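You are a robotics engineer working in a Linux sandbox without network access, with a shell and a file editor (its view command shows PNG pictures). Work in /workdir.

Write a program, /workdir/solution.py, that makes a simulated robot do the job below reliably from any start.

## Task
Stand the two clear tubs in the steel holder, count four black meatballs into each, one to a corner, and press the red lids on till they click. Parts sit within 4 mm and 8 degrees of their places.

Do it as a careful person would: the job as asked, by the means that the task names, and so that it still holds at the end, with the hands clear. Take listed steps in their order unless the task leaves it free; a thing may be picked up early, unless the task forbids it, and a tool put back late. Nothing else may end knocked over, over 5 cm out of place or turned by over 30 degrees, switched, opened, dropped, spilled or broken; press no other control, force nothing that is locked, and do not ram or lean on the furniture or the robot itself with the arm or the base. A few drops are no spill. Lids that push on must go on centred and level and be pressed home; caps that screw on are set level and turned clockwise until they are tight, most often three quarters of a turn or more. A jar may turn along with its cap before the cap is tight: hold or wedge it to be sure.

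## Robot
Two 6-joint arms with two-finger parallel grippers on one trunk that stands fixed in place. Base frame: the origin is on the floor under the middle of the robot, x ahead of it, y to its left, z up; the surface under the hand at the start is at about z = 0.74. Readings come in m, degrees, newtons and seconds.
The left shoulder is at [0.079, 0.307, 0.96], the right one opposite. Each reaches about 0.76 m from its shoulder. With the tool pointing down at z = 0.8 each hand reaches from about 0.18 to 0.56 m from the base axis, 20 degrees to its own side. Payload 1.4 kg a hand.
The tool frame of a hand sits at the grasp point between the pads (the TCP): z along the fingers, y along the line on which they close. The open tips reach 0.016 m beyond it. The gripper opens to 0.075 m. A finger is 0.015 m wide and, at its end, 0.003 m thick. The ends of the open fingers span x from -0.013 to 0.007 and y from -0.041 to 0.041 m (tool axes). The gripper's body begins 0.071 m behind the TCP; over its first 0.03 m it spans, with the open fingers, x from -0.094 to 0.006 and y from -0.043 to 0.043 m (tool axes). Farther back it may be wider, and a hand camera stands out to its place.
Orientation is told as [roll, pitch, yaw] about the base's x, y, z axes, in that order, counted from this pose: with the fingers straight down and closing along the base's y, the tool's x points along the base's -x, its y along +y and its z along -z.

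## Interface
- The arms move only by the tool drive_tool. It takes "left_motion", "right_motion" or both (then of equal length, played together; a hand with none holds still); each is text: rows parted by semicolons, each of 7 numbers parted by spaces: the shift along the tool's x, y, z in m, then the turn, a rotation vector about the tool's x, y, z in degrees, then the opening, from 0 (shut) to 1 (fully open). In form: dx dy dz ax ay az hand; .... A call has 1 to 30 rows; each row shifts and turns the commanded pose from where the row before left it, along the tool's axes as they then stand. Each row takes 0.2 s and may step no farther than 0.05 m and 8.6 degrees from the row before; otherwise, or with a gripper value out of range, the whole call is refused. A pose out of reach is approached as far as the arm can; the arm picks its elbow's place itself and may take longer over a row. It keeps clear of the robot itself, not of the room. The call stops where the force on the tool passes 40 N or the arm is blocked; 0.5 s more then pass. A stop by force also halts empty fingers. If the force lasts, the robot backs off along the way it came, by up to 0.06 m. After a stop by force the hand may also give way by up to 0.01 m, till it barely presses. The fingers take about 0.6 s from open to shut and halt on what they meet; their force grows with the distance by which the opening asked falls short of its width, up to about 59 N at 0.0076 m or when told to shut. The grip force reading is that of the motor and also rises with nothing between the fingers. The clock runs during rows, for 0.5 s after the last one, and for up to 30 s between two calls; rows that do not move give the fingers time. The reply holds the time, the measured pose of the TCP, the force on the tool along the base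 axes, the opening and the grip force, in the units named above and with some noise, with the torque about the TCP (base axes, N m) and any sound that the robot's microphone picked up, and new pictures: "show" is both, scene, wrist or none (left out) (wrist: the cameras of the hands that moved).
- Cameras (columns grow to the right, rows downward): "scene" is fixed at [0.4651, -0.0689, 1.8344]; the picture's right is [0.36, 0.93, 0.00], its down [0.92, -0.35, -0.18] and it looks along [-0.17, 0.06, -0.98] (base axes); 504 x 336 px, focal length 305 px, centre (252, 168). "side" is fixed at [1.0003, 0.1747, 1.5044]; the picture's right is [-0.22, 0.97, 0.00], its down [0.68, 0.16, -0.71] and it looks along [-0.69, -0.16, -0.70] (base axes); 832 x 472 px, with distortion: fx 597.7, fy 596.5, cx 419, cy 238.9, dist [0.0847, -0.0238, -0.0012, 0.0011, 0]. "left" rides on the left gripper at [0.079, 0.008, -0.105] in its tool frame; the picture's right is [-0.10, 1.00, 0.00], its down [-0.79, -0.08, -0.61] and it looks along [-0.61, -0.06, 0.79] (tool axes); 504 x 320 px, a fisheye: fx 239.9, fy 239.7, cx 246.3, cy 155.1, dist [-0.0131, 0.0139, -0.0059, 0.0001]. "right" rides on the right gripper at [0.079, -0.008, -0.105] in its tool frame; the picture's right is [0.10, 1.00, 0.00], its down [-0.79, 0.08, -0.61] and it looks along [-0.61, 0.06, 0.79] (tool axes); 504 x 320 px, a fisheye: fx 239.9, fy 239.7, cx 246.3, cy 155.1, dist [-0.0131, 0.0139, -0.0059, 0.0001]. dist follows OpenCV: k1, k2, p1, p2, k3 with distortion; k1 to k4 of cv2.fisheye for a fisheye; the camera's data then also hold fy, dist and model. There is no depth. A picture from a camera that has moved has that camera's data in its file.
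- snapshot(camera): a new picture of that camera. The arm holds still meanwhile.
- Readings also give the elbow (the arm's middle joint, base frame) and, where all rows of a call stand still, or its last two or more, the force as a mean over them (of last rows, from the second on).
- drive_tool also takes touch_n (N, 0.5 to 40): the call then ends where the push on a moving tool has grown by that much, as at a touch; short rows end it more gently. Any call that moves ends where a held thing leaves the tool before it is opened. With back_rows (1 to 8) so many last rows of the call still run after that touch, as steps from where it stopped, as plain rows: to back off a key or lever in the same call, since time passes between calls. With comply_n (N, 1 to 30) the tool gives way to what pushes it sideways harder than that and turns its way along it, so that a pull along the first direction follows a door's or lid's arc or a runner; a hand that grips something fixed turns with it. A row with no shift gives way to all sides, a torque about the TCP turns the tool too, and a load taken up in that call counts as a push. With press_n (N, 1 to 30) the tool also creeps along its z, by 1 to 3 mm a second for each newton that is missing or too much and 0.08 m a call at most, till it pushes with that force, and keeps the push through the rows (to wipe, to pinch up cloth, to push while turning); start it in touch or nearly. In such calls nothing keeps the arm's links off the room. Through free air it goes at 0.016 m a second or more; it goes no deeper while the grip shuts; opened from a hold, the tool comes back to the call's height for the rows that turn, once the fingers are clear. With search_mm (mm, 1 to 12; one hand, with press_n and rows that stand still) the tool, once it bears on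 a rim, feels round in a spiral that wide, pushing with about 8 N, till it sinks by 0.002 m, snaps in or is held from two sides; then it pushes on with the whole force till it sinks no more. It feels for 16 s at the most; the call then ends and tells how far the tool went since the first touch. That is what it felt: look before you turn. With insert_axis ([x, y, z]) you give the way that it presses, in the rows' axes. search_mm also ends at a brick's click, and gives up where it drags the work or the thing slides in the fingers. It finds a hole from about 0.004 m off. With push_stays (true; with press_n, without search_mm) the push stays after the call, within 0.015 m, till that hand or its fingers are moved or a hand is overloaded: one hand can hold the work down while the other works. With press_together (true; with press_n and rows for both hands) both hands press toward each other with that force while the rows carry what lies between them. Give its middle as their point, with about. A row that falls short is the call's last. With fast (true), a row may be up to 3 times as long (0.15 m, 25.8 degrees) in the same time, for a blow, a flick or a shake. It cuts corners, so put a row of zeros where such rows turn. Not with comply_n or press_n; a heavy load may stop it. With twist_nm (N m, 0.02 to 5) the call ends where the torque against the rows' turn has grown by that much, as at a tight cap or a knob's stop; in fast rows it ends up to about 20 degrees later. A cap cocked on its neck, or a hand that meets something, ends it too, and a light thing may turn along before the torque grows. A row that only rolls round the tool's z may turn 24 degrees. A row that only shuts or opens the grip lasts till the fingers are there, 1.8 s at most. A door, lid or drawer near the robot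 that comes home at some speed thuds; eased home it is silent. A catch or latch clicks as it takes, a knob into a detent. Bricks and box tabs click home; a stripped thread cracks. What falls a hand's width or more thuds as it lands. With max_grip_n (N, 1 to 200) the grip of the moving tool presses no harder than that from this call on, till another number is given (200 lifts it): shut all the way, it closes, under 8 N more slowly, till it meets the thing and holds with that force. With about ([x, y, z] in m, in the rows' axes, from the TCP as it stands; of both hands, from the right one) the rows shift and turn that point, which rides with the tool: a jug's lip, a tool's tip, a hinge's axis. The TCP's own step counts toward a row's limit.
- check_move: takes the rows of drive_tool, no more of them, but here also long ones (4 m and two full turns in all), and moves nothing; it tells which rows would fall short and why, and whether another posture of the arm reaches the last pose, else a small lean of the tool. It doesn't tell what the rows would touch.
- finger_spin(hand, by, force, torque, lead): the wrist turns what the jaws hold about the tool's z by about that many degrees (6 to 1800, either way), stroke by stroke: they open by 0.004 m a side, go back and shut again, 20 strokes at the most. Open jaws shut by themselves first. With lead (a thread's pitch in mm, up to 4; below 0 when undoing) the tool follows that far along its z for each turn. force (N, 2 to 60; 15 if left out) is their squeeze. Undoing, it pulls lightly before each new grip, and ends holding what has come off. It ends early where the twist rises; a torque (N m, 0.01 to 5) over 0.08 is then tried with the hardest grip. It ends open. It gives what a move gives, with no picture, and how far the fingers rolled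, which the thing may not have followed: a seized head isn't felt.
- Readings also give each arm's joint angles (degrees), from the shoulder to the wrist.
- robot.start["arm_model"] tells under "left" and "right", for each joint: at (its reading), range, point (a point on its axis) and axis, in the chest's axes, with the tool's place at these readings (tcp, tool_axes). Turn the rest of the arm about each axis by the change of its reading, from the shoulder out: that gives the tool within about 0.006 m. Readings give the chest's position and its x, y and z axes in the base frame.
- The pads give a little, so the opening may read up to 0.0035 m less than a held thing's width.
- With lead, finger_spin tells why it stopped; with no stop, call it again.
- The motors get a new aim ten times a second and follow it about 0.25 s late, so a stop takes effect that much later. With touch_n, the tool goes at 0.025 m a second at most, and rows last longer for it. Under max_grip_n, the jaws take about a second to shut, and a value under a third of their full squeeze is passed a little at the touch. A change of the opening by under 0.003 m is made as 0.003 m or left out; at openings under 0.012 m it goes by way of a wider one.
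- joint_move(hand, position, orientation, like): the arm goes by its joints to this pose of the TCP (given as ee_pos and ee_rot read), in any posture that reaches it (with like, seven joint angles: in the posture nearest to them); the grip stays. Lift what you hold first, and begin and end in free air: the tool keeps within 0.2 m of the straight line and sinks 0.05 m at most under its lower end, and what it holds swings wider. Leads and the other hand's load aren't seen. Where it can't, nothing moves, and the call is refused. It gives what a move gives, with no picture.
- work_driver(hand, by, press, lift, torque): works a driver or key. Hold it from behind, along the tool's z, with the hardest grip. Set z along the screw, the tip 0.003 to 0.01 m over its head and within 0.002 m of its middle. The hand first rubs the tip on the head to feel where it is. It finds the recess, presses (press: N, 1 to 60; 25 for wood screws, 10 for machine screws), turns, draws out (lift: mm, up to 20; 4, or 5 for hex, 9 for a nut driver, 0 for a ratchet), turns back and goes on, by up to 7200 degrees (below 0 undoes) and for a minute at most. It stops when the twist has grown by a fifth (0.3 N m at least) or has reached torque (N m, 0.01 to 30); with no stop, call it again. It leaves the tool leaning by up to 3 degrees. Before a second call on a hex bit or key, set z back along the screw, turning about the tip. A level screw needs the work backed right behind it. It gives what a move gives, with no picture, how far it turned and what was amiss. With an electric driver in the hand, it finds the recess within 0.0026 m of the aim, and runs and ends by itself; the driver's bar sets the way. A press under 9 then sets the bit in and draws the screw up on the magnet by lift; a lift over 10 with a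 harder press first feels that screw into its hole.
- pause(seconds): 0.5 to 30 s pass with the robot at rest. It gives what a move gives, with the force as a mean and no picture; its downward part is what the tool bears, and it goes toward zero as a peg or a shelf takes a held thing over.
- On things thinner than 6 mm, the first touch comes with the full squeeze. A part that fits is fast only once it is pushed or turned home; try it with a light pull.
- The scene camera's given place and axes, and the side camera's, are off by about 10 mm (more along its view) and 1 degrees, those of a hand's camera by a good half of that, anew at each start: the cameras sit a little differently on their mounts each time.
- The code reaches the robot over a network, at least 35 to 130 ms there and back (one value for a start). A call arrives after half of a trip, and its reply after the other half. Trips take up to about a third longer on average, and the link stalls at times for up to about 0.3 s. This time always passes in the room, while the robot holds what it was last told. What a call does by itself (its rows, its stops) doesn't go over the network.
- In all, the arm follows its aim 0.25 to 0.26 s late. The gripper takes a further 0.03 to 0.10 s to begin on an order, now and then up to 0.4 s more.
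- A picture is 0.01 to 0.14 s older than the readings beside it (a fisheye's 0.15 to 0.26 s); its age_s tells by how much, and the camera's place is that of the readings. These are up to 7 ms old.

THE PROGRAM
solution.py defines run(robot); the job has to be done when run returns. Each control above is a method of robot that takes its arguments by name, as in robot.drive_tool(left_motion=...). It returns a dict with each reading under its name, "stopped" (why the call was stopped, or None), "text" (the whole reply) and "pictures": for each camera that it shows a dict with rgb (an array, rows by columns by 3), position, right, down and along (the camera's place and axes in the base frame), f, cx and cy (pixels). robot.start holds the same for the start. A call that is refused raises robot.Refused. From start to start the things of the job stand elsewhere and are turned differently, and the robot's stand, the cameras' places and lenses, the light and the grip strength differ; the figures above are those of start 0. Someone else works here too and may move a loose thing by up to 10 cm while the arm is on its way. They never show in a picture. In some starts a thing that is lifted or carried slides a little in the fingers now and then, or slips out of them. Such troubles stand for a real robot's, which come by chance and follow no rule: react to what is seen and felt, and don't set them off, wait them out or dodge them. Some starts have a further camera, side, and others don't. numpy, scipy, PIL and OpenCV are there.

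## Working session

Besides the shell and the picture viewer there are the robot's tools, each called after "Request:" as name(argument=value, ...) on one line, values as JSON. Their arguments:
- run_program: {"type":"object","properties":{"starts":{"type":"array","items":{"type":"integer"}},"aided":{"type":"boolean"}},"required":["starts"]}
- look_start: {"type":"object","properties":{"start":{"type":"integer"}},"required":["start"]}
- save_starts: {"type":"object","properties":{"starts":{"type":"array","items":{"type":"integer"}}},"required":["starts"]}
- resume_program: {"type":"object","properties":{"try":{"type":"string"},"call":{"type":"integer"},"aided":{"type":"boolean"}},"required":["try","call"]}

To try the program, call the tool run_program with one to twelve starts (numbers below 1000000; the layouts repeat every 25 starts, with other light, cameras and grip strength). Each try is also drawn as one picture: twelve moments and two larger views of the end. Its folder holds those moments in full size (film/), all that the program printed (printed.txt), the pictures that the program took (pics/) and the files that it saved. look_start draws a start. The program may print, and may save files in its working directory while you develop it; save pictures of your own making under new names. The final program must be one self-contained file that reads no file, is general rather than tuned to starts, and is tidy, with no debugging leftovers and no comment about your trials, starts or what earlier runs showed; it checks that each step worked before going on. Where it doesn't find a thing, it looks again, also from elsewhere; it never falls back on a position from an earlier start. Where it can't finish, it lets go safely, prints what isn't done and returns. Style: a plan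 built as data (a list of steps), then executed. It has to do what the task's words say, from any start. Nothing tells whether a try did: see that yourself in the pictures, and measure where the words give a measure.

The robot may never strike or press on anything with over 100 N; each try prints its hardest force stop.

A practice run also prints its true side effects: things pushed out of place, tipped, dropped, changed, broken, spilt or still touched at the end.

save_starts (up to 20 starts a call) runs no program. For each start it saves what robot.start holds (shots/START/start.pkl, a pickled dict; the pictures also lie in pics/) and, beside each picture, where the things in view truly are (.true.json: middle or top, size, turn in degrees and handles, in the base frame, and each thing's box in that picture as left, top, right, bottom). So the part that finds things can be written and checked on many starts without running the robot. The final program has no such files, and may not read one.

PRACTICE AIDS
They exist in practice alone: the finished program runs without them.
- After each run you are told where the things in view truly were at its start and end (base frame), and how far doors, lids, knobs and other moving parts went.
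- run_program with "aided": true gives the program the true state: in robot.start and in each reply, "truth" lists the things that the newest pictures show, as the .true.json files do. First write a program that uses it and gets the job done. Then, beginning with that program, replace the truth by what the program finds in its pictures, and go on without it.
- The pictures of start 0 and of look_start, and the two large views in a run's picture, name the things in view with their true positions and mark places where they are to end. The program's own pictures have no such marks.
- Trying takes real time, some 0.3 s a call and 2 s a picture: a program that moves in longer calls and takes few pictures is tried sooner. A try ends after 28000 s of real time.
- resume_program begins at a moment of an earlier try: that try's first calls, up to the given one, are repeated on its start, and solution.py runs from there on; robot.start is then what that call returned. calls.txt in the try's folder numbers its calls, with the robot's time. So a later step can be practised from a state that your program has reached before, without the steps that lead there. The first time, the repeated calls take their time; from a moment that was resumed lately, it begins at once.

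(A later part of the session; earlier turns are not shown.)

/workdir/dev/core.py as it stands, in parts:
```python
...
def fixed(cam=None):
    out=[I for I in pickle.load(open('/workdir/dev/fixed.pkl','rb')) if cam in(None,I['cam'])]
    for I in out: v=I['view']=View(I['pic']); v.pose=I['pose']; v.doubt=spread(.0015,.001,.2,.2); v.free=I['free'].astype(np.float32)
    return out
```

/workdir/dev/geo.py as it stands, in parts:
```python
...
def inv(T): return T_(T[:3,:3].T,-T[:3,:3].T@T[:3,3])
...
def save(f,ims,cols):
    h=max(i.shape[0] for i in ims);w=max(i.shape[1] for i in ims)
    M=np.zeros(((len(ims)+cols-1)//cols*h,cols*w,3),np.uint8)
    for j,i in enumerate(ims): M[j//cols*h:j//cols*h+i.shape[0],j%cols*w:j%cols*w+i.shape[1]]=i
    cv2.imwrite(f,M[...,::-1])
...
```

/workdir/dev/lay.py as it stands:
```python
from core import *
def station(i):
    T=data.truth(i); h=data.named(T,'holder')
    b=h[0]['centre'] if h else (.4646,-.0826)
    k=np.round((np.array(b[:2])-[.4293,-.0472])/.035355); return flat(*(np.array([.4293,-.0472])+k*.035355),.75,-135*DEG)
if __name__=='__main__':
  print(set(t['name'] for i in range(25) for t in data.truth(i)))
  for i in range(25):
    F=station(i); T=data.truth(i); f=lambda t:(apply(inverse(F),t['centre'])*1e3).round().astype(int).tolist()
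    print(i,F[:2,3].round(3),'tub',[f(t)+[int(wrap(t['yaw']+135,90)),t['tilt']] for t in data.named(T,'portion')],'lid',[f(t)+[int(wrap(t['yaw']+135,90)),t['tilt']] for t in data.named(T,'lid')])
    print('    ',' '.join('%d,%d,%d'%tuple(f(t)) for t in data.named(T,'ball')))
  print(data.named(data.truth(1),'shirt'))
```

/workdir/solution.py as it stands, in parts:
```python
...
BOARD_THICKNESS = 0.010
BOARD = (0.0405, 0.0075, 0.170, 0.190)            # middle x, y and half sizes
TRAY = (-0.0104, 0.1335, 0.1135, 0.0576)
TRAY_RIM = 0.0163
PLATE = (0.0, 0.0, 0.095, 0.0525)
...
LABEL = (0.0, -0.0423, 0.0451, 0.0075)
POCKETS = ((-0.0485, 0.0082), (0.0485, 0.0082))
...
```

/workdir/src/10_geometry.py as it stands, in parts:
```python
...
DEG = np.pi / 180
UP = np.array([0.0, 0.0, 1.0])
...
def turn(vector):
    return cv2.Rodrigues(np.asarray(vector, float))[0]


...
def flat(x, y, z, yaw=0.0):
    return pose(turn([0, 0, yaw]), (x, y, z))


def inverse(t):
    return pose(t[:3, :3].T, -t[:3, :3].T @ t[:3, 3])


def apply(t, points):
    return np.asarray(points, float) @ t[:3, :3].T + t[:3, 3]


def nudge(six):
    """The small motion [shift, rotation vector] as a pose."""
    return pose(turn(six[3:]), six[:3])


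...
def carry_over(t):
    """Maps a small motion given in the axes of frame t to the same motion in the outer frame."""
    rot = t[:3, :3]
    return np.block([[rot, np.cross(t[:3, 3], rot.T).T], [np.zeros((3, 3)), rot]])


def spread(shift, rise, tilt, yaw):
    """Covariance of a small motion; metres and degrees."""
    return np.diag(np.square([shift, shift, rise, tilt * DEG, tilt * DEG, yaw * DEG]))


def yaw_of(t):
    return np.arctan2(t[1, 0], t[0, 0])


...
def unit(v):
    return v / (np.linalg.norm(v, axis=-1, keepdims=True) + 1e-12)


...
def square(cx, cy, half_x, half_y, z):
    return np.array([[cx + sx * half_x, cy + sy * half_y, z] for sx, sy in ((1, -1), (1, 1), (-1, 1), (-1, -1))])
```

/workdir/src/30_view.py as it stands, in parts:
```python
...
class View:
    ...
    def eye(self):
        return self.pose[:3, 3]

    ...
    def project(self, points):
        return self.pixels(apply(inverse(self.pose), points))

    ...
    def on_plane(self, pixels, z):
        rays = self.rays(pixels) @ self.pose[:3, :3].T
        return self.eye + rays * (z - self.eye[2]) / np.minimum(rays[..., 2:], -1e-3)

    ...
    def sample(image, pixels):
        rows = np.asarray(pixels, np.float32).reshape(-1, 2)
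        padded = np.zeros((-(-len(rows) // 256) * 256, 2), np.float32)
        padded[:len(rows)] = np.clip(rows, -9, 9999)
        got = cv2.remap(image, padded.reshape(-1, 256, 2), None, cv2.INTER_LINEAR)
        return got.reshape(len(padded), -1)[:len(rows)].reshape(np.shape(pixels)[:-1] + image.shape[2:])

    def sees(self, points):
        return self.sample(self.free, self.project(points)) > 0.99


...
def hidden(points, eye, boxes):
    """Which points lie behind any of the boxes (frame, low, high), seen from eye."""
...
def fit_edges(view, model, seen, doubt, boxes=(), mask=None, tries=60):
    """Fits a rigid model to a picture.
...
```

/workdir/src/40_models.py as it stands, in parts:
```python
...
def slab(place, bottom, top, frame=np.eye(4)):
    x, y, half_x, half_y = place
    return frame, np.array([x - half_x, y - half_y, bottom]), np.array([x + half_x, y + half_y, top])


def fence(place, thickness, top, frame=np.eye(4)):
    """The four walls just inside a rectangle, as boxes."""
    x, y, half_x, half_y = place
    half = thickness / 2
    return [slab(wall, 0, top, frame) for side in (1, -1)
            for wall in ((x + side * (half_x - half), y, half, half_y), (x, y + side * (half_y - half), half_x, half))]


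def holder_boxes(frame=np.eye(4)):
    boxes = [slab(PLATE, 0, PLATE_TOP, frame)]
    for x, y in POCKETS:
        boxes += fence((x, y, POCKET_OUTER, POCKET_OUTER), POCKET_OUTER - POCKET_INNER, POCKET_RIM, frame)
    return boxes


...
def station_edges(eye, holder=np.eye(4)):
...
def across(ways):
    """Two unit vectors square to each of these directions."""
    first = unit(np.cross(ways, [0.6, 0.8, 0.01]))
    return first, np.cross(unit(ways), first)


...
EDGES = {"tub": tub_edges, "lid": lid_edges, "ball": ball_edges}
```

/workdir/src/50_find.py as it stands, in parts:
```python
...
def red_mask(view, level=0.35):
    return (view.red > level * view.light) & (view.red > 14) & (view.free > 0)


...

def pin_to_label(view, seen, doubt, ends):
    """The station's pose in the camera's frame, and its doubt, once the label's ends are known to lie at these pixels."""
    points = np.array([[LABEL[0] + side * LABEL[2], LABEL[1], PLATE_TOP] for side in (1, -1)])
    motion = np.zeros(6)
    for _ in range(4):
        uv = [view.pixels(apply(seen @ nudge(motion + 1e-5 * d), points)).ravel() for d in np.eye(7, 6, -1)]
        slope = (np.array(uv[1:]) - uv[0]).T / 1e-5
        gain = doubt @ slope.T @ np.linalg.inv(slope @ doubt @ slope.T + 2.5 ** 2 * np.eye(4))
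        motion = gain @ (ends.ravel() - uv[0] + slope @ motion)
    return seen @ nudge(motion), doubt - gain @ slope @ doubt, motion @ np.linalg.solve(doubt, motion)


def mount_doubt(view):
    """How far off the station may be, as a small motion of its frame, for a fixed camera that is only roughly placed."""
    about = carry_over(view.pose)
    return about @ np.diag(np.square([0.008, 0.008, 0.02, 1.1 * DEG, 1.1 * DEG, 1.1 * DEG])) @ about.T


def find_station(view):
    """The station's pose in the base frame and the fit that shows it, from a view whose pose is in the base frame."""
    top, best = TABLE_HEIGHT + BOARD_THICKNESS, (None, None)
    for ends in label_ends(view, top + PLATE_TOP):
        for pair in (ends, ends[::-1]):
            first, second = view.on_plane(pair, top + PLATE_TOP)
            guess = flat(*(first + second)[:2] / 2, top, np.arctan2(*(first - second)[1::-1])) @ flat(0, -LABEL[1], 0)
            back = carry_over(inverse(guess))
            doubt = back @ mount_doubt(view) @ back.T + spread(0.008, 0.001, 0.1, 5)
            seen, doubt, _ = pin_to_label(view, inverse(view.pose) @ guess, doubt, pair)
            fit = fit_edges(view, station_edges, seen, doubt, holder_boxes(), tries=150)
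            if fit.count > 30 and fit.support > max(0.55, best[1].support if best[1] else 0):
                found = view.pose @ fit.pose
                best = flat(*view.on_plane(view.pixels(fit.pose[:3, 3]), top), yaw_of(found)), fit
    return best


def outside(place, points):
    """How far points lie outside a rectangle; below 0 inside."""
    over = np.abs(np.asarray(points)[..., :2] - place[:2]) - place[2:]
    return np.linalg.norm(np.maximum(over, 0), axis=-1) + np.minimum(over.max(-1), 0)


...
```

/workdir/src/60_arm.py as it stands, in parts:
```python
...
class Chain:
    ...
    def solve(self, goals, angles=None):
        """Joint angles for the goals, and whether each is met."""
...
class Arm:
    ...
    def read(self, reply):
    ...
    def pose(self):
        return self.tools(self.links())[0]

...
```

```bash
cd /workdir; python - <<'E'
import re
s=open('src/50_find.py').read()
a=s.index('def pin_to_label'); 
head=s[:a]
body='''def pin_to_label(view, seen, doubt, ends):
    """The holder's pose in the camera's frame, its doubt and the surprise, once the label's ends lie at these pixels."""
    points = np.array([[LABEL[0] + side * LABEL[2], LABEL[1], PLATE_TOP] for side in (1, -1)])
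    motion = np.zeros(6)
    for _ in range(4):
        uv = [view.pixels(apply(seen @ nudge(motion + 1e-5 * d), points)).ravel() for d in np.eye(7, 6, -1)]
        slope = (np.array(uv[1:]) - uv[0]).T / 1e-5
        gain = doubt @ slope.T @ np.linalg.inv(slope @ doubt @ slope.T + 2.5 ** 2 * np.eye(4))
        motion = gain @ (ends.ravel() - uv[0] + slope @ motion)
    return seen @ nudge(motion), doubt - gain @ slope @ doubt, motion @ np.linalg.solve(doubt, motion)


def doubt_at(view, where):
    """The doubt of the view's pose, as that of a small motion of a thing that it shows."""
    back = carry_over(inverse(where))
    return back @ view.doubt @ back.T


def find_holder(view, level, model):
    """The pose of the holder, standing at this level, and the fit of the model round it; None where it isn't seen."""
    found = []
    for ends in label_ends(view, level + PLATE_TOP):
        for pair in (ends, ends[::-1]):
            first, second = view.on_plane(pair, level + PLATE_TOP)
            guess = flat(*(first + second)[:2] / 2, level, np.arctan2(*(first - second)[1::-1])) @ flat(0, -LABEL[1], 0)
            doubt = doubt_at(view, guess) + spread(0.008, 0.001, 0.1, 5)
            seen, doubt, _ = pin_to_label(view, inverse(view.pose) @ guess, doubt, pair)
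            fit = fit_edges(view, model, seen, doubt, holder_boxes(), tries=150)
            if fit.count > 15 and fit.support > 0.55:
                found.append((flat(*view.on_plane(view.pixels(fit.pose[:3, 3]), level), yaw_of(view.pose @ fit.pose)), fit))
    return max(found, key=lambda pair: pair[1].score, default=None)


def outside(place, points):
    """How far points lie outside a rectangle; below 0 inside."""
    over = np.abs(np.asarray(points)[..., :2] - place[:2]) - place[2:]
    return np.linalg.norm(np.maximum(over, 0), axis=-1) + np.minimum(over.max(-1), 0)


def ground(points, holder, overhang=0.006):
    """The height of what lies under these points: holder, tray, board or table."""
    level = np.where(outside(TRAY, points) < 0, TRAY_FLOOR, 0.0)
    level = np.where(outside(PLATE, apply(inverse(holder), points)) < overhang, PLATE_TOP, level)
    return np.where(outside(BOARD, points) < overhang, level, -BOARD_THICKNESS)


def resting(where, half, holder):
    """The ways in which a square thing may lie at about this place: level, or tipped over the board's edge."""
    middle, out = where[:3, 3], outside(BOARD, where[:3, 3])
    level = flat(*middle[:2], ground(middle, holder, 0.015), yaw_of(where))
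    if not -0.012 < out < 1.5 * half:
        return [level]
    axis = (np.abs(middle[:2] - BOARD[:2]) - BOARD[2:]).argmax()
    outward = np.eye(3)[axis] * np.sign(middle[axis] - BOARD[axis])
    edge = np.r_[middle[:2], 0] - out * outward
    beyond = ((apply(level, square(0, 0, half, half, 0)) - edge) @ outward).max()
    tip = turn(np.cross(UP, outward) * np.arcsin(BOARD_THICKNESS / max(beyond, 0.025)))
    return [level, pose(tip, edge - tip @ edge) @ flat(*middle[:2], 0, yaw_of(where))]


def field(region, step, yaw=0.0, z=0.0):
    """A square grid of points over a region (x, y, half size); the first index runs along its own x."""
    ticks = np.arange(-region[2], region[2], step)
    return apply(flat(*region[:2], z, yaw), np.stack(np.meshgrid(ticks, ticks, [0], indexing="ij"), -1)[:, :, 0])


def peaks(score, least):
    return np.argwhere((score == ndimage.maximum_filter(score, 5)) & (score > least))


def distance(first, second):
    return np.linalg.norm(first[:2, 3] - second[:2, 3])


def thin_out(found, apart):
    """The best of (score, pose) pairs, no two of them nearer than apart."""
    kept = []
    for score, where in sorted(found, key=lambda pair: -pair[0])[:400]:
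        if all(distance(where, other) > apart for _, other in kept):
            kept.append((score, where))
    return kept


def ball_score(view, centres):
    """How well a dark, olive disc of a ball's size shows at each of these points, up to 1."""
    local = apply(inverse(view.pose), centres)
    middle = view.pixels(local)[..., None, :]
    first, second = (view.pixels(local + BALL_RADIUS * way)[..., None, :] - middle for way in across(local))
    angles = np.arange(14)[:, None] * np.pi / 7
    spokes = np.cos(angles) * first + np.sin(angles) * second
    channels = cv2.GaussianBlur(np.dstack([np.log(view.value + 8), view.tint, view.red / (view.light + 15)]), (0, 0), 0.6)
    core, inner, outer = (view.sample(channels, middle + share * spokes) for share in (0.4, 0.72, 1.27))
    clear = view.sample(view.free, middle + 1.27 * spokes) > 0.99
    contrast = np.tanh((outer[..., 0] - np.maximum(inner[..., 0], np.median(core[..., 0], -1)[..., None])) / 0.35)
    outline = (contrast * clear).sum(-1) / np.maximum(clear.sum(-1), 10)
    olive = np.median(np.concatenate([core[..., 1], inner[..., 1]], -1), -1)
    colour = 6 * np.clip(olive - np.median(outer[..., 1], -1), -0.01, 0.045) + 3 * np.clip(olive, -0.02, 0.03) - 0.36
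    return outline + colour - 3 * np.maximum(np.median(core[..., 2], -1) - 0.1, 0)


def best_ball(view, centre, within):
    """The best score of a ball within so much of this centre, and where it is."""
    spots = field((*centre[:2], within + 1e-4), within / 6, z=centre[2]).reshape(-1, 3)
    scores = ball_score(view, spots)
    share = np.exp((scores - scores.max()) / 0.03)
    return scores.max(), pose(None, share @ spots / share.sum())


def find_balls(views, region, holder):
    """(score, pose) of what looks like a ball lying in the region."""
    spots, found = field(region, 0.003), []
    spots[..., 2] = ground(spots, holder) + BALL_REST
    for view in views:
        wanted = view.sees(spots)
        score = np.zeros(wanted.shape)
        score[wanted] = ball_score(view, spots[wanted]) if wanted.any() else 0
        steep = -unit(spots - view.eye)[..., 2]
        for i, j in peaks(score, 0.3):
            best, where = best_ball(view, spots[i, j], 0.003)
            found.append((best - 0.5 * max(0.8 - steep[i, j], 0) * (len(views) > 1), where))
    return thin_out([pair for pair in found if pair[0] > 0.35], 0.021)


def tub_score(view, region, yaw, step):
    """How much each point of the turned field looks like the middle of an upright tub turned by yaw."""
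    half, length, total = round(TUB_HALF / step), int(0.052 / step) | 1, 0
    plain = view.free * (cv2.dilate(red_mask(view, 0.25).astype(np.float32), np.ones((5, 5))) == 0)
    both = cv2.GaussianBlur(np.dstack([view.tint, np.log(view.light + 16)]), (0, 0), 0.7)
    levels = [view.project(field(region, step, yaw, z)) for z in (0.001, TUB_HEIGHT)]
    layers = [(view.sample(both, pixels), view.sample(plain, pixels) > 0.99) for pixels in levels]
    ways = unit(field(region, step, yaw) - view.eye) @ turn([0, 0, yaw])

    def lines(layer, axis, order, blur, usual, glare):
        """Faint steps or ridges across the axis, averaged along a wall's length."""
        image, clear = layer
        change = ndimage.gaussian_filter1d(image, blur, axis=axis, order=order) / usual
        change = np.tanh(change) / (1 + (change[..., 1:] / glare) ** 2) * ndimage.minimum_filter1d(clear, 5, axis=axis)[..., None]
        return ndimage.uniform_filter1d(change, length, axis=1 - axis)

    for axis in (0, 1):
        slopes = [lines(layer, axis, 1, 0.8, [0.003, 0.006], 12) for layer in layers]
        for side in (1, -1):
            low, high = (np.roll(side * slope, -side * half, axis) for slope in slopes)
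            far = np.tanh(np.roll(side * ways[..., axis], -side * half, axis) / 0.1)[..., None]
            outer, inner = np.where(far > 0, high, low), np.abs(far) * np.where(far > 0, low, high)
            total = total - outer[..., 0] + 0.6 * inner[..., 0] + 0.5 * np.abs(outer[..., 1]) + 0.3 * np.abs(inner[..., 1])
        rib = lines(layers[0], axis, 2, 1.0, [0.0015, 0.003], 18)
        total = total - rib[..., 0] + np.abs(rib[..., 1])
    return total / 8


def lid_score(view, region, yaw, step):
    """How much each point of the turned field looks like the middle of a lid turned by yaw."""
    pixels = view.project(field(region, step, yaw, LID_PLATE))
    red = view.sample(red_mask(view).astype(np.float32), pixels)
    free = view.sample(view.free, pixels)
    sizes = [int((2 * LID_HALF + more) / step) | 1 for more in (-0.004, 0.008, 0.022)]
    red_in, plain_in, plain_near, plain_far, free_near, free_far = (
        cv2.boxFilter(image, -1, (sizes[k],) * 2, normalize=False) / sizes[0] ** 2
        for image, k in ((red, 0), (free - red, 0), (free - red, 1), (free - red, 2), (free, 1), (free, 2)))
    ringed = (plain_far - plain_near) / np.maximum(free_far - free_near, 0.2)
    return (0.7 * np.minimum(red_in / 0.6, 1) + 0.3 * red_in) * (0.4 + 0.6 * ringed) - 2 * plain_in


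def find_squares(views, region, score, least, step=0.002):
    """(score, pose) of the places and turns at which the score, taken over the views, peaks."""
    found, wide = [], (*region[:2], region[2] + 0.05)
    for yaw in np.arange(0, 90, 6) * DEG:
        spots = field(wide, step, yaw)
        weights = [cv2.blur(view.sees(spots).astype(np.float32), (35, 35)) for view in views]
        total = sum(score(view, wide, yaw, step) * weight for view, weight in zip(views, weights))
        total = total / np.maximum(sum(weights), 0.5) * (np.linalg.norm(spots[..., :2] - region[:2], axis=-1) < region[2])
        found += [(total[i, j], flat(*spots[i, j], yaw)) for i, j in peaks(total, least)]
    return thin_out(found, 0.05)


def find(kind, views, region, holder):
    if kind == "ball":
        return find_balls(views, region, holder)
    return find_squares(views, region, *((tub_score, 0.4) if kind == "tub" else (lid_score, 0.6)))


'''
open('src/50_find.py','w').write(head+body)
E
cat > src/70_bench.py <<'E'
# ---------------------------------------------------------------- what is known of the things

COUNTS = {"tub": 2, "lid": 2, "ball": 8}
HALF_SIZES = {"tub": TUB_HALF, "lid": LID_HALF, "ball": BALL_RADIUS}
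SURE = {"tub": 0.5, "lid": 0.6, "ball": 0.5}    # the support of an edge fit that shows a thing is there
VOXEL, PILE_HEIGHT = 0.008, 0.15
WORK_REGION = (*BOARD[:2], WORK_RANGE)


def own_doubt(kind, shift, rise, tilt, yaw):
    """A ball looks the same however it is turned."""
    return spread(shift, max(rise, 0.0013), 0.01, 0.01) if kind == "ball" else spread(shift, rise, tilt, yaw)


def outline_points(kind):
    """Points in a thing's own frame whose hull encloses it."""
    half = HALF_SIZES[kind]
    if kind == "ball":
        return half * unit(np.array(list(itertools.product((-1, 0, 1), repeat=3)))) * 1.1
    top = square(0, 0, half, half, TUB_HEIGHT) if kind == "tub" else square(0, 0, KNOB_RADIUS, KNOB_RADIUS, LID_HEIGHT)
    return np.r_[square(0, 0, half, half, 0), square(0, 0, half, half, LID_PLATE), top]


class Thing:
    """A tub, lid or ball: its pose in the station frame and how surely it has been seen (over 1: from close by)."""

    def __init__(self, kind, where, score):
        self.kind, self.pose, self.score = kind, where, score

    def boxes(self):
        half = HALF_SIZES[self.kind]
        if self.kind == "tub":
            return fence((0, 0, half, half), TUB_WALL, TUB_HEIGHT, self.pose)
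        if self.kind == "lid":
            return [slab((0, 0, size, size), 0, top, self.pose) for size, top in ((half, LID_PLATE), (KNOB_RADIUS, LID_HEIGHT))]
        return [slab((0, 0, 0.8 * half, 0.8 * half), -0.8 * half, 0.8 * half, self.pose)]


class Pocket:
    """One of the holder's two places and what has been put there."""

    def __init__(self, place):
        self.place = flat(*place, PLATE_TOP)
        self.tub, self.lid, self.filled = None, None, set()

    def cell(self, corner):
        return apply(self.tub.pose, [*corner, TUB_WALL + BALL_REST])

    def rim(self):
        return self.tub.pose @ flat(0, 0, TUB_HEIGHT)


class Bench:
    """The things on the table, in the station frame, and the room that they leave."""

    def __init__(self, station):
        self.station, self.holder = station, np.eye(4)
        self.pockets = [Pocket(place) for place in POCKETS]
        self.loose, self.vain = [], []
        self.pile_points = field((*BOARD[:2], 0.5), VOXEL, z=-BOARD_THICKNESS)[:, :, None] + np.outer(
            np.arange(0.5, 2 * PILE_HEIGHT / VOXEL), VOXEL * UP)
        self.pile_seen, self.pile_carved = np.zeros((2, *self.pile_points.shape[:3]), bool)
        self.pile_gaps = np.ones(self.pile_seen.shape)

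    def things(self, without=None):
        placed = [thing for pocket in self.pockets for thing in (pocket.tub, pocket.lid) if thing]
        return [thing for thing in self.loose + placed if thing is not without]

    def seat(self, pocket):
        return self.holder @ pocket.place

    def is_placed(self, where):
        return any(pocket.tub and distance(pocket.tub.pose, where) < 0.04 for pocket in self.pockets)

    # ---- room

    def gaps(self, centres, radii, without=None):
        """For each set of spheres: its gap to each hard thing, and its gap to the pile of cloth."""
        things = self.things(without)
        boxes = [slab(BOARD, -0.1, 0), slab((0, 0, 2, 2), -0.1, -BOARD_THICKNESS), slab(*SHELF, inverse(self.station)),
                 *fence(TRAY, TRAY_WALL, TRAY_RIM), *holder_boxes(self.holder)]
        gaps = [np.linalg.norm(centres - thing.pose[:3, 3], axis=-1) - BALL_RADIUS for thing in things if thing.kind == "ball"]
        for frame, low, high in boxes + [box for thing in things if thing.kind != "ball" for box in thing.boxes()]:
            over = np.abs(apply(inverse(frame), centres) - (low + high) / 2) - (high - low) / 2
            gaps.append(np.linalg.norm(np.maximum(over, 0), axis=-1) + np.minimum(over.max(-1), 0))
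        cells = np.moveaxis(centres - self.pile_points[0, 0, 0], -1, 0) / VOXEL
        soft = ndimage.map_coordinates(self.pile_gaps, cells, order=1, mode="nearest")
        return (np.array(gaps) - radii).min(-1).T, (soft - radii).min(-1)

    def map_pile(self, views):
        """Bounds the pile of cloth: it can only be where all views show its colours, and its sides slope."""
        for view in views:
            coloured = red_mask(view, 0.2) | (view.tint > 0.16) & (view.value > 50) & (view.free > 0)
            coloured = ndimage.binary_fill_holes(ndimage.binary_closing(coloured, iterations=2))
            pixels = view.project(self.pile_points)
            seen = view.sample(view.free, pixels) > 0.99
            inside = view.sample(coloured.astype(np.float32), pixels) > 0.01
            self.pile_seen |= seen & inside
            self.pile_carved |= seen & ~inside
        solid = np.cumprod(~self.pile_carved[..., 1:], axis=2).astype(bool)
        foot = solid[..., 0] & self.pile_seen[..., 1]
        for lid in self.things():
            if lid.kind == "lid" and lid.score > 0.8:
                foot &= np.linalg.norm(self.pile_points[:, :, 0, :2] - lid.pose[:2, 3], axis=-1) > 0.055
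        patches = ndimage.label(foot)[0]
        foot &= np.bincount(patches.ravel())[patches] * VOXEL ** 2 > 0.008
        slope = 0.025 + 1.6 * VOXEL * ndimage.distance_transform_edt(foot)
        heights = np.minimum(np.minimum((solid.sum(2) + 1) * VOXEL, slope), PILE_HEIGHT) * foot
        inside = self.pile_points[..., 2] + BOARD_THICKNESS < heights[..., None]
        if inside.any():
            self.pile_gaps = VOXEL * np.where(inside, 0.5 - ndimage.distance_transform_edt(inside),
                                              ndimage.distance_transform_edt(~inside) - 0.5)

    # ---- seeing

    def blinds(self, frame, without=None):
        """The boxes that hide what lies behind them, as seen from a frame."""
        boxes = holder_boxes(self.holder) + [box for thing in self.things(without) if thing.kind != "tub" for box in thing.boxes()]
        return [(inverse(frame) @ at, low, high) for at, low, high in boxes]

    def register(self, view):
        """A fit of the station's edges to a view, or None where too little of it shows."""
        guesses = [(inverse(view.pose), view.doubt)]
        if np.trace(view.doubt[3:, 3:]) > (2.2 * DEG) ** 2:
            back, seen = carry_over(self.holder), inverse(view.pose) @ self.holder
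            pins = [pin_to_label(view, seen, doubt_at(view, self.holder), pair)
                    for ends in label_ends(view, PLATE_TOP) for pair in (ends, ends[::-1])]
            guesses = [(seen @ inverse(self.holder), back @ doubt @ back.T) for seen, doubt, surprise in pins if surprise < 30]
        fits = [fit_edges(view, lambda eye: station_edges(eye, self.holder), *guess, self.blinds(np.eye(4))) for guess in guesses]
        return max((fit for fit in fits if fit.count >= 15 and fit.support > 0.55), key=lambda fit: fit.score, default=None)

    def fit(self, view, kind, guess, doubt, without=None):
        """Fits a thing's edges near a guessed pose; the result's pose is in the station frame."""
        fit = fit_edges(view, EDGES[kind], inverse(view.pose) @ guess, doubt, self.blinds(guess, without), tries=30)
        return fit._replace(pose=view.pose @ fit.pose)

    def fit_loose(self, view, kind, where, without):
        """The best fit of a thing that lies at about this place in any of the ways it can."""
        guesses = [where] if kind == "ball" else resting(where, HALF_SIZES[kind], self.holder)
        doubt = own_doubt(kind, 0.003 if kind == "ball" else 0.005, 0.0007, 0.5, 4)
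        fits = [self.fit(view, kind, guess, doubt + doubt_at(view, guess) * (kind != "ball"), without) for guess in guesses]
        return max(fits, key=lambda fit: fit.support * min(fit.count, 8))

    def take_stock(self, views, kinds=COUNTS):
        """Lists anew the loose things that the views show from afar."""
        for kind in kinds:
            found = [(score - 0.25 * sum(k == kind and distance(where, at) < 0.02 for k, at in self.vain), where)
                     for score, where in find(kind, views, WORK_REGION, self.holder) if not self.is_placed(where)]
            wanted = COUNTS[kind] - sum({"tub": bool(p.tub), "lid": bool(p.lid), "ball": len(p.filled)}[kind] for p in self.pockets)
            found = thin_out([pair for pair in found if pair[0] > 0.2], 0)[:wanted]
            self.loose = [thing for thing in self.loose if thing.kind != kind] + [Thing(kind, at, score) for score, at in found]
        self.map_pile(views)

    def refresh(self, view, middle, span, kinds):
        """Brings the loose things round a point up to date from a close view; returns those that it shows."""
        shown = []
        for kind in kinds:
            for score, where in find(kind, [view], (*middle[:2], span), self.holder)[:COUNTS[kind] + 1]:
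                known = [t for t in self.loose if t.kind == kind and distance(t.pose, where) < 1.2 * HALF_SIZES[kind]]
                if self.is_placed(where) or any(thing in shown for thing in known):
                    continue
                thing = known[0] if known else Thing(kind, where, score)
                fit = self.fit_loose(view, kind, where, thing)
                if fit.count >= 5 and fit.support > SURE[kind] and score + fit.support > (1.05 if known else 1.25):
                    thing.pose, thing.score = fit.pose, 1 + fit.support
                    shown.append(thing)
                    self.loose += [] if known else [thing]
        for thing in list(self.loose):
            points = apply(thing.pose, outline_points(thing.kind))
            if (thing.kind in kinds and thing not in shown and np.linalg.norm(thing.pose[:2, 3] - middle[:2]) < 0.8 * span
                    and view.sees(points).all() and not hidden(points[-1], view.eye, self.blinds(np.eye(4), thing))):
                thing.score -= 0.4
                if thing.score < 0.3:
                    self.loose.remove(thing)
        return shown

    def forget(self, thing):
        """Notes that a thing wasn't to be had where it seemed to lie."""
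        self.vain.append((thing.kind, thing.pose))
        self.loose = [other for other in self.loose if other is not thing]

    def follow_holder(self, view):
        """Finds the holder anew and, if it has been shifted, moves what stands in it along."""
        found = find_holder(view, 0.0, holder_edges)
        if found and np.abs(apply(found[0], square(*PLATE, 0)) - apply(self.holder, square(*PLATE, 0))).max() > 0.005:
            for thing in set(self.things()) - set(self.loose):
                thing.pose = found[0] @ inverse(self.holder) @ thing.pose
            self.holder = found[0]


E
cd dev; cat > t_stock.py <<'E'
from core import *
from multiprocessing import Pool
from lay import station
import time
V=fixed()
def one(i):
    out=[]
    for cams in(['scene'],['scene','side']):
        W=[I for I in V if I['start']==i and I['cam'] in cams]
        if not any(I['cam']=='scene' for I in W): continue
        B=Bench(station(i)); t=time.time(); B.take_stock([I['view'] for I in W]); t=time.time()-t
        s=''
        for k,n in(('tub','portion'),('lid','lid'),('ball','ball')):
            T=[x[1] for x in W[0]['truth'] if n in x[0]]; L=[x for x in B.loose if x.kind==k]
            hit=[x for x in L if min(np.linalg.norm(x.pose[:2,3]-t[:2]) for t in T)<.012]
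            s+=' %s %d/%d'%(k,len(hit),len(L))+(' min %.2f'%min(x.score for x in hit) if hit else '')+''.join(' F%.2f'%x.score for x in L if x not in hit)
        H=((B.pile_gaps<0).sum(2)*8*1.6).astype(np.uint8)
        out.append((s+' t%.0f'%t,H))
    return out
if __name__=='__main__':
    with Pool(2) as P: R=P.map(one,range(25))
    for i,r in enumerate(R): print(i,' |'.join(x[0] for x in r))
    save('/tmp/a.png',[np.dstack([x[1]]*3)+np.uint8(10*(j%2)) for r in R for j,x in enumerate(r)],10)
E
time OMP_NUM_THREADS=1 python t_stock.py
```

```text
0  tub 2/2 min 0.64 lid 2/2 min 0.99 ball 8/8 min 0.82 t7 | tub 2/2 min 0.85 lid 2/2 min 0.95 ball 8/8 min 0.82 t12
1 
2  tub 1/2 min 0.75 F0.52 lid 2/2 min 0.95 ball 7/8 min 0.76 F0.58 t7 | tub 2/2 min 0.80 lid 2/2 min 0.95 ball 8/8 min 0.65 t14
3  tub 2/2 min 0.77 lid 2/2 min 0.99 ball 8/8 min 0.80 t7 | tub 2/2 min 0.98 lid 2/2 min 0.94 ball 8/8 min 0.80 t13
4  tub 2/2 min 0.80 lid 2/2 min 0.98 ball 8/8 min 0.62 t7 | tub 2/2 min 0.73 lid 2/2 min 0.91 ball 8/8 min 0.73 t13
5  tub 2/2 min 0.87 lid 2/2 min 0.96 ball 8/8 min 0.69 t7 | tub 2/2 min 0.94 lid 2/2 min 0.92 ball 8/8 min 0.70 t13
6  tub 0/2 F0.54 F0.52 lid 2/2 min 0.97 ball 8/8 min 0.85 t7 | tub 2/2 min 0.89 lid 2/2 min 0.90 ball 8/8 min 0.85 t12
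7  tub 1/2 min 0.90 F0.56 lid 2/2 min 0.98 ball 8/8 min 0.64 t7 | tub 2/2 min 0.62 lid 2/2 min 0.93 ball 8/8 min 0.70 t11
8  tub 2/2 min 0.85 lid 1/2 min 0.92 F0.71 ball 8/8 min 0.64 t6 | tub 2/2 min 0.91 lid 2/2 min 0.88 ball 8/8 min 0.64 t12
9  tub 0/2 F0.51 F0.49 lid 1/2 min 0.93 F0.68 ball 7/7 min 0.89 t7 | tub 2/2 min 1.08 lid 2/2 min 0.85 ball 8/8 min 0.70 t14
10  tub 2/2 min 0.76 lid 1/2 min 0.99 F0.66 ball 8/8 min 0.73 t7 | tub 2/2 min 0.76 lid 2/2 min 0.86 ball 8/8 min 0.73 t9
11  tub 2/2 min 0.96 lid 2/2 min 0.98 ball 8/8 min 0.78 t5 | tub 2/2 min 0.90 lid 2/2 min 0.96 ball 8/8 min 0.78 t10
12  tub 1/2 min 0.96 F0.60 lid 1/2 min 0.83 F0.70 ball 8/8 min 0.61 t7 | tub 1/2 min 0.96 F0.60 lid 1/2 min 0.83 F0.70 ball 8/8 min 0.61 t7
13  tub 2/2 min 1.03 lid 2/2 min 1.00 ball 8/8 min 0.69 t6 | tub 2/2 min 1.08 lid 2/2 min 0.97 ball 8/8 min 0.78 t11
14  tub 2/2 min 0.90 lid 2/2 min 0.99 ball 8/8 min 0.79 t5 | tub 2/2 min 0.73 lid 2/2 min 0.88 ball 8/8 min 0.81 t9
15 
16  tub 2/2 min 0.75 lid 2/2 min 0.98 ball 8/8 min 0.77 t5 | tub 2/2 min 0.79 lid 2/2 min 0.94 ball 8/8 min 0.77 t11
17  tub 2/2 min 0.80 lid 2/2 min 0.99 ball 8/8 min 0.62 t5 | tub 2/2 min 0.80 lid 2/2 min 0.99 ball 8/8 min 0.62 t5
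18  tub 2/2 min 0.86 lid 2/2 min 0.87 ball 8/8 min 0.79 t6 | tub 2/2 min 0.80 lid 2/2 min 0.90 ball 8/8 min 0.80 t10
19  tub 0/2 F0.68 F0.60 lid 0/2 F0.67 F0.63 ball 8/8 min 0.81 t5 | tub 2/2 min 0.91 lid 2/2 min 0.83 ball 8/8 min 0.81 t10
20  tub 2/2 min 1.00 lid 2/2 min 1.00 ball 7/7 min 0.36 t5 | tub 2/2 min 1.01 lid 2/2 min 0.97 ball 8/8 min 0.78 t10
21  tub 2/2 min 0.67 lid 0/2 F0.69 F0.62 ball 8/8 min 0.72 t6 | tub 2/2 min 0.67 lid 2/2 min 0.82 ball 8/8 min 0.72 t11
22  tub 2/2 min 0.86 lid 2/2 min 0.99 ball 8/8 min 0.77 t6 | tub 2/2 min 0.94 lid 2/2 min 0.98 ball 8/8 min 0.77 t11
23  tub 2/2 min 0.86 lid 2/2 min 0.98 ball 8/8 min 0.41 t6 | tub 2/2 min 0.89 lid 2/2 min 0.93 ball 8/8 min 0.41 t11
24  tub 0/2 F0.62 F0.54 lid 2/2 min 1.00 ball 8/8 min 0.57 t6 | tub 2/2 min 0.71 lid 2/2 min 0.94 ball 8/8 min 0.63 t12
real	3m29.237s
user	6m10.831s
sys	0m30.898s
```

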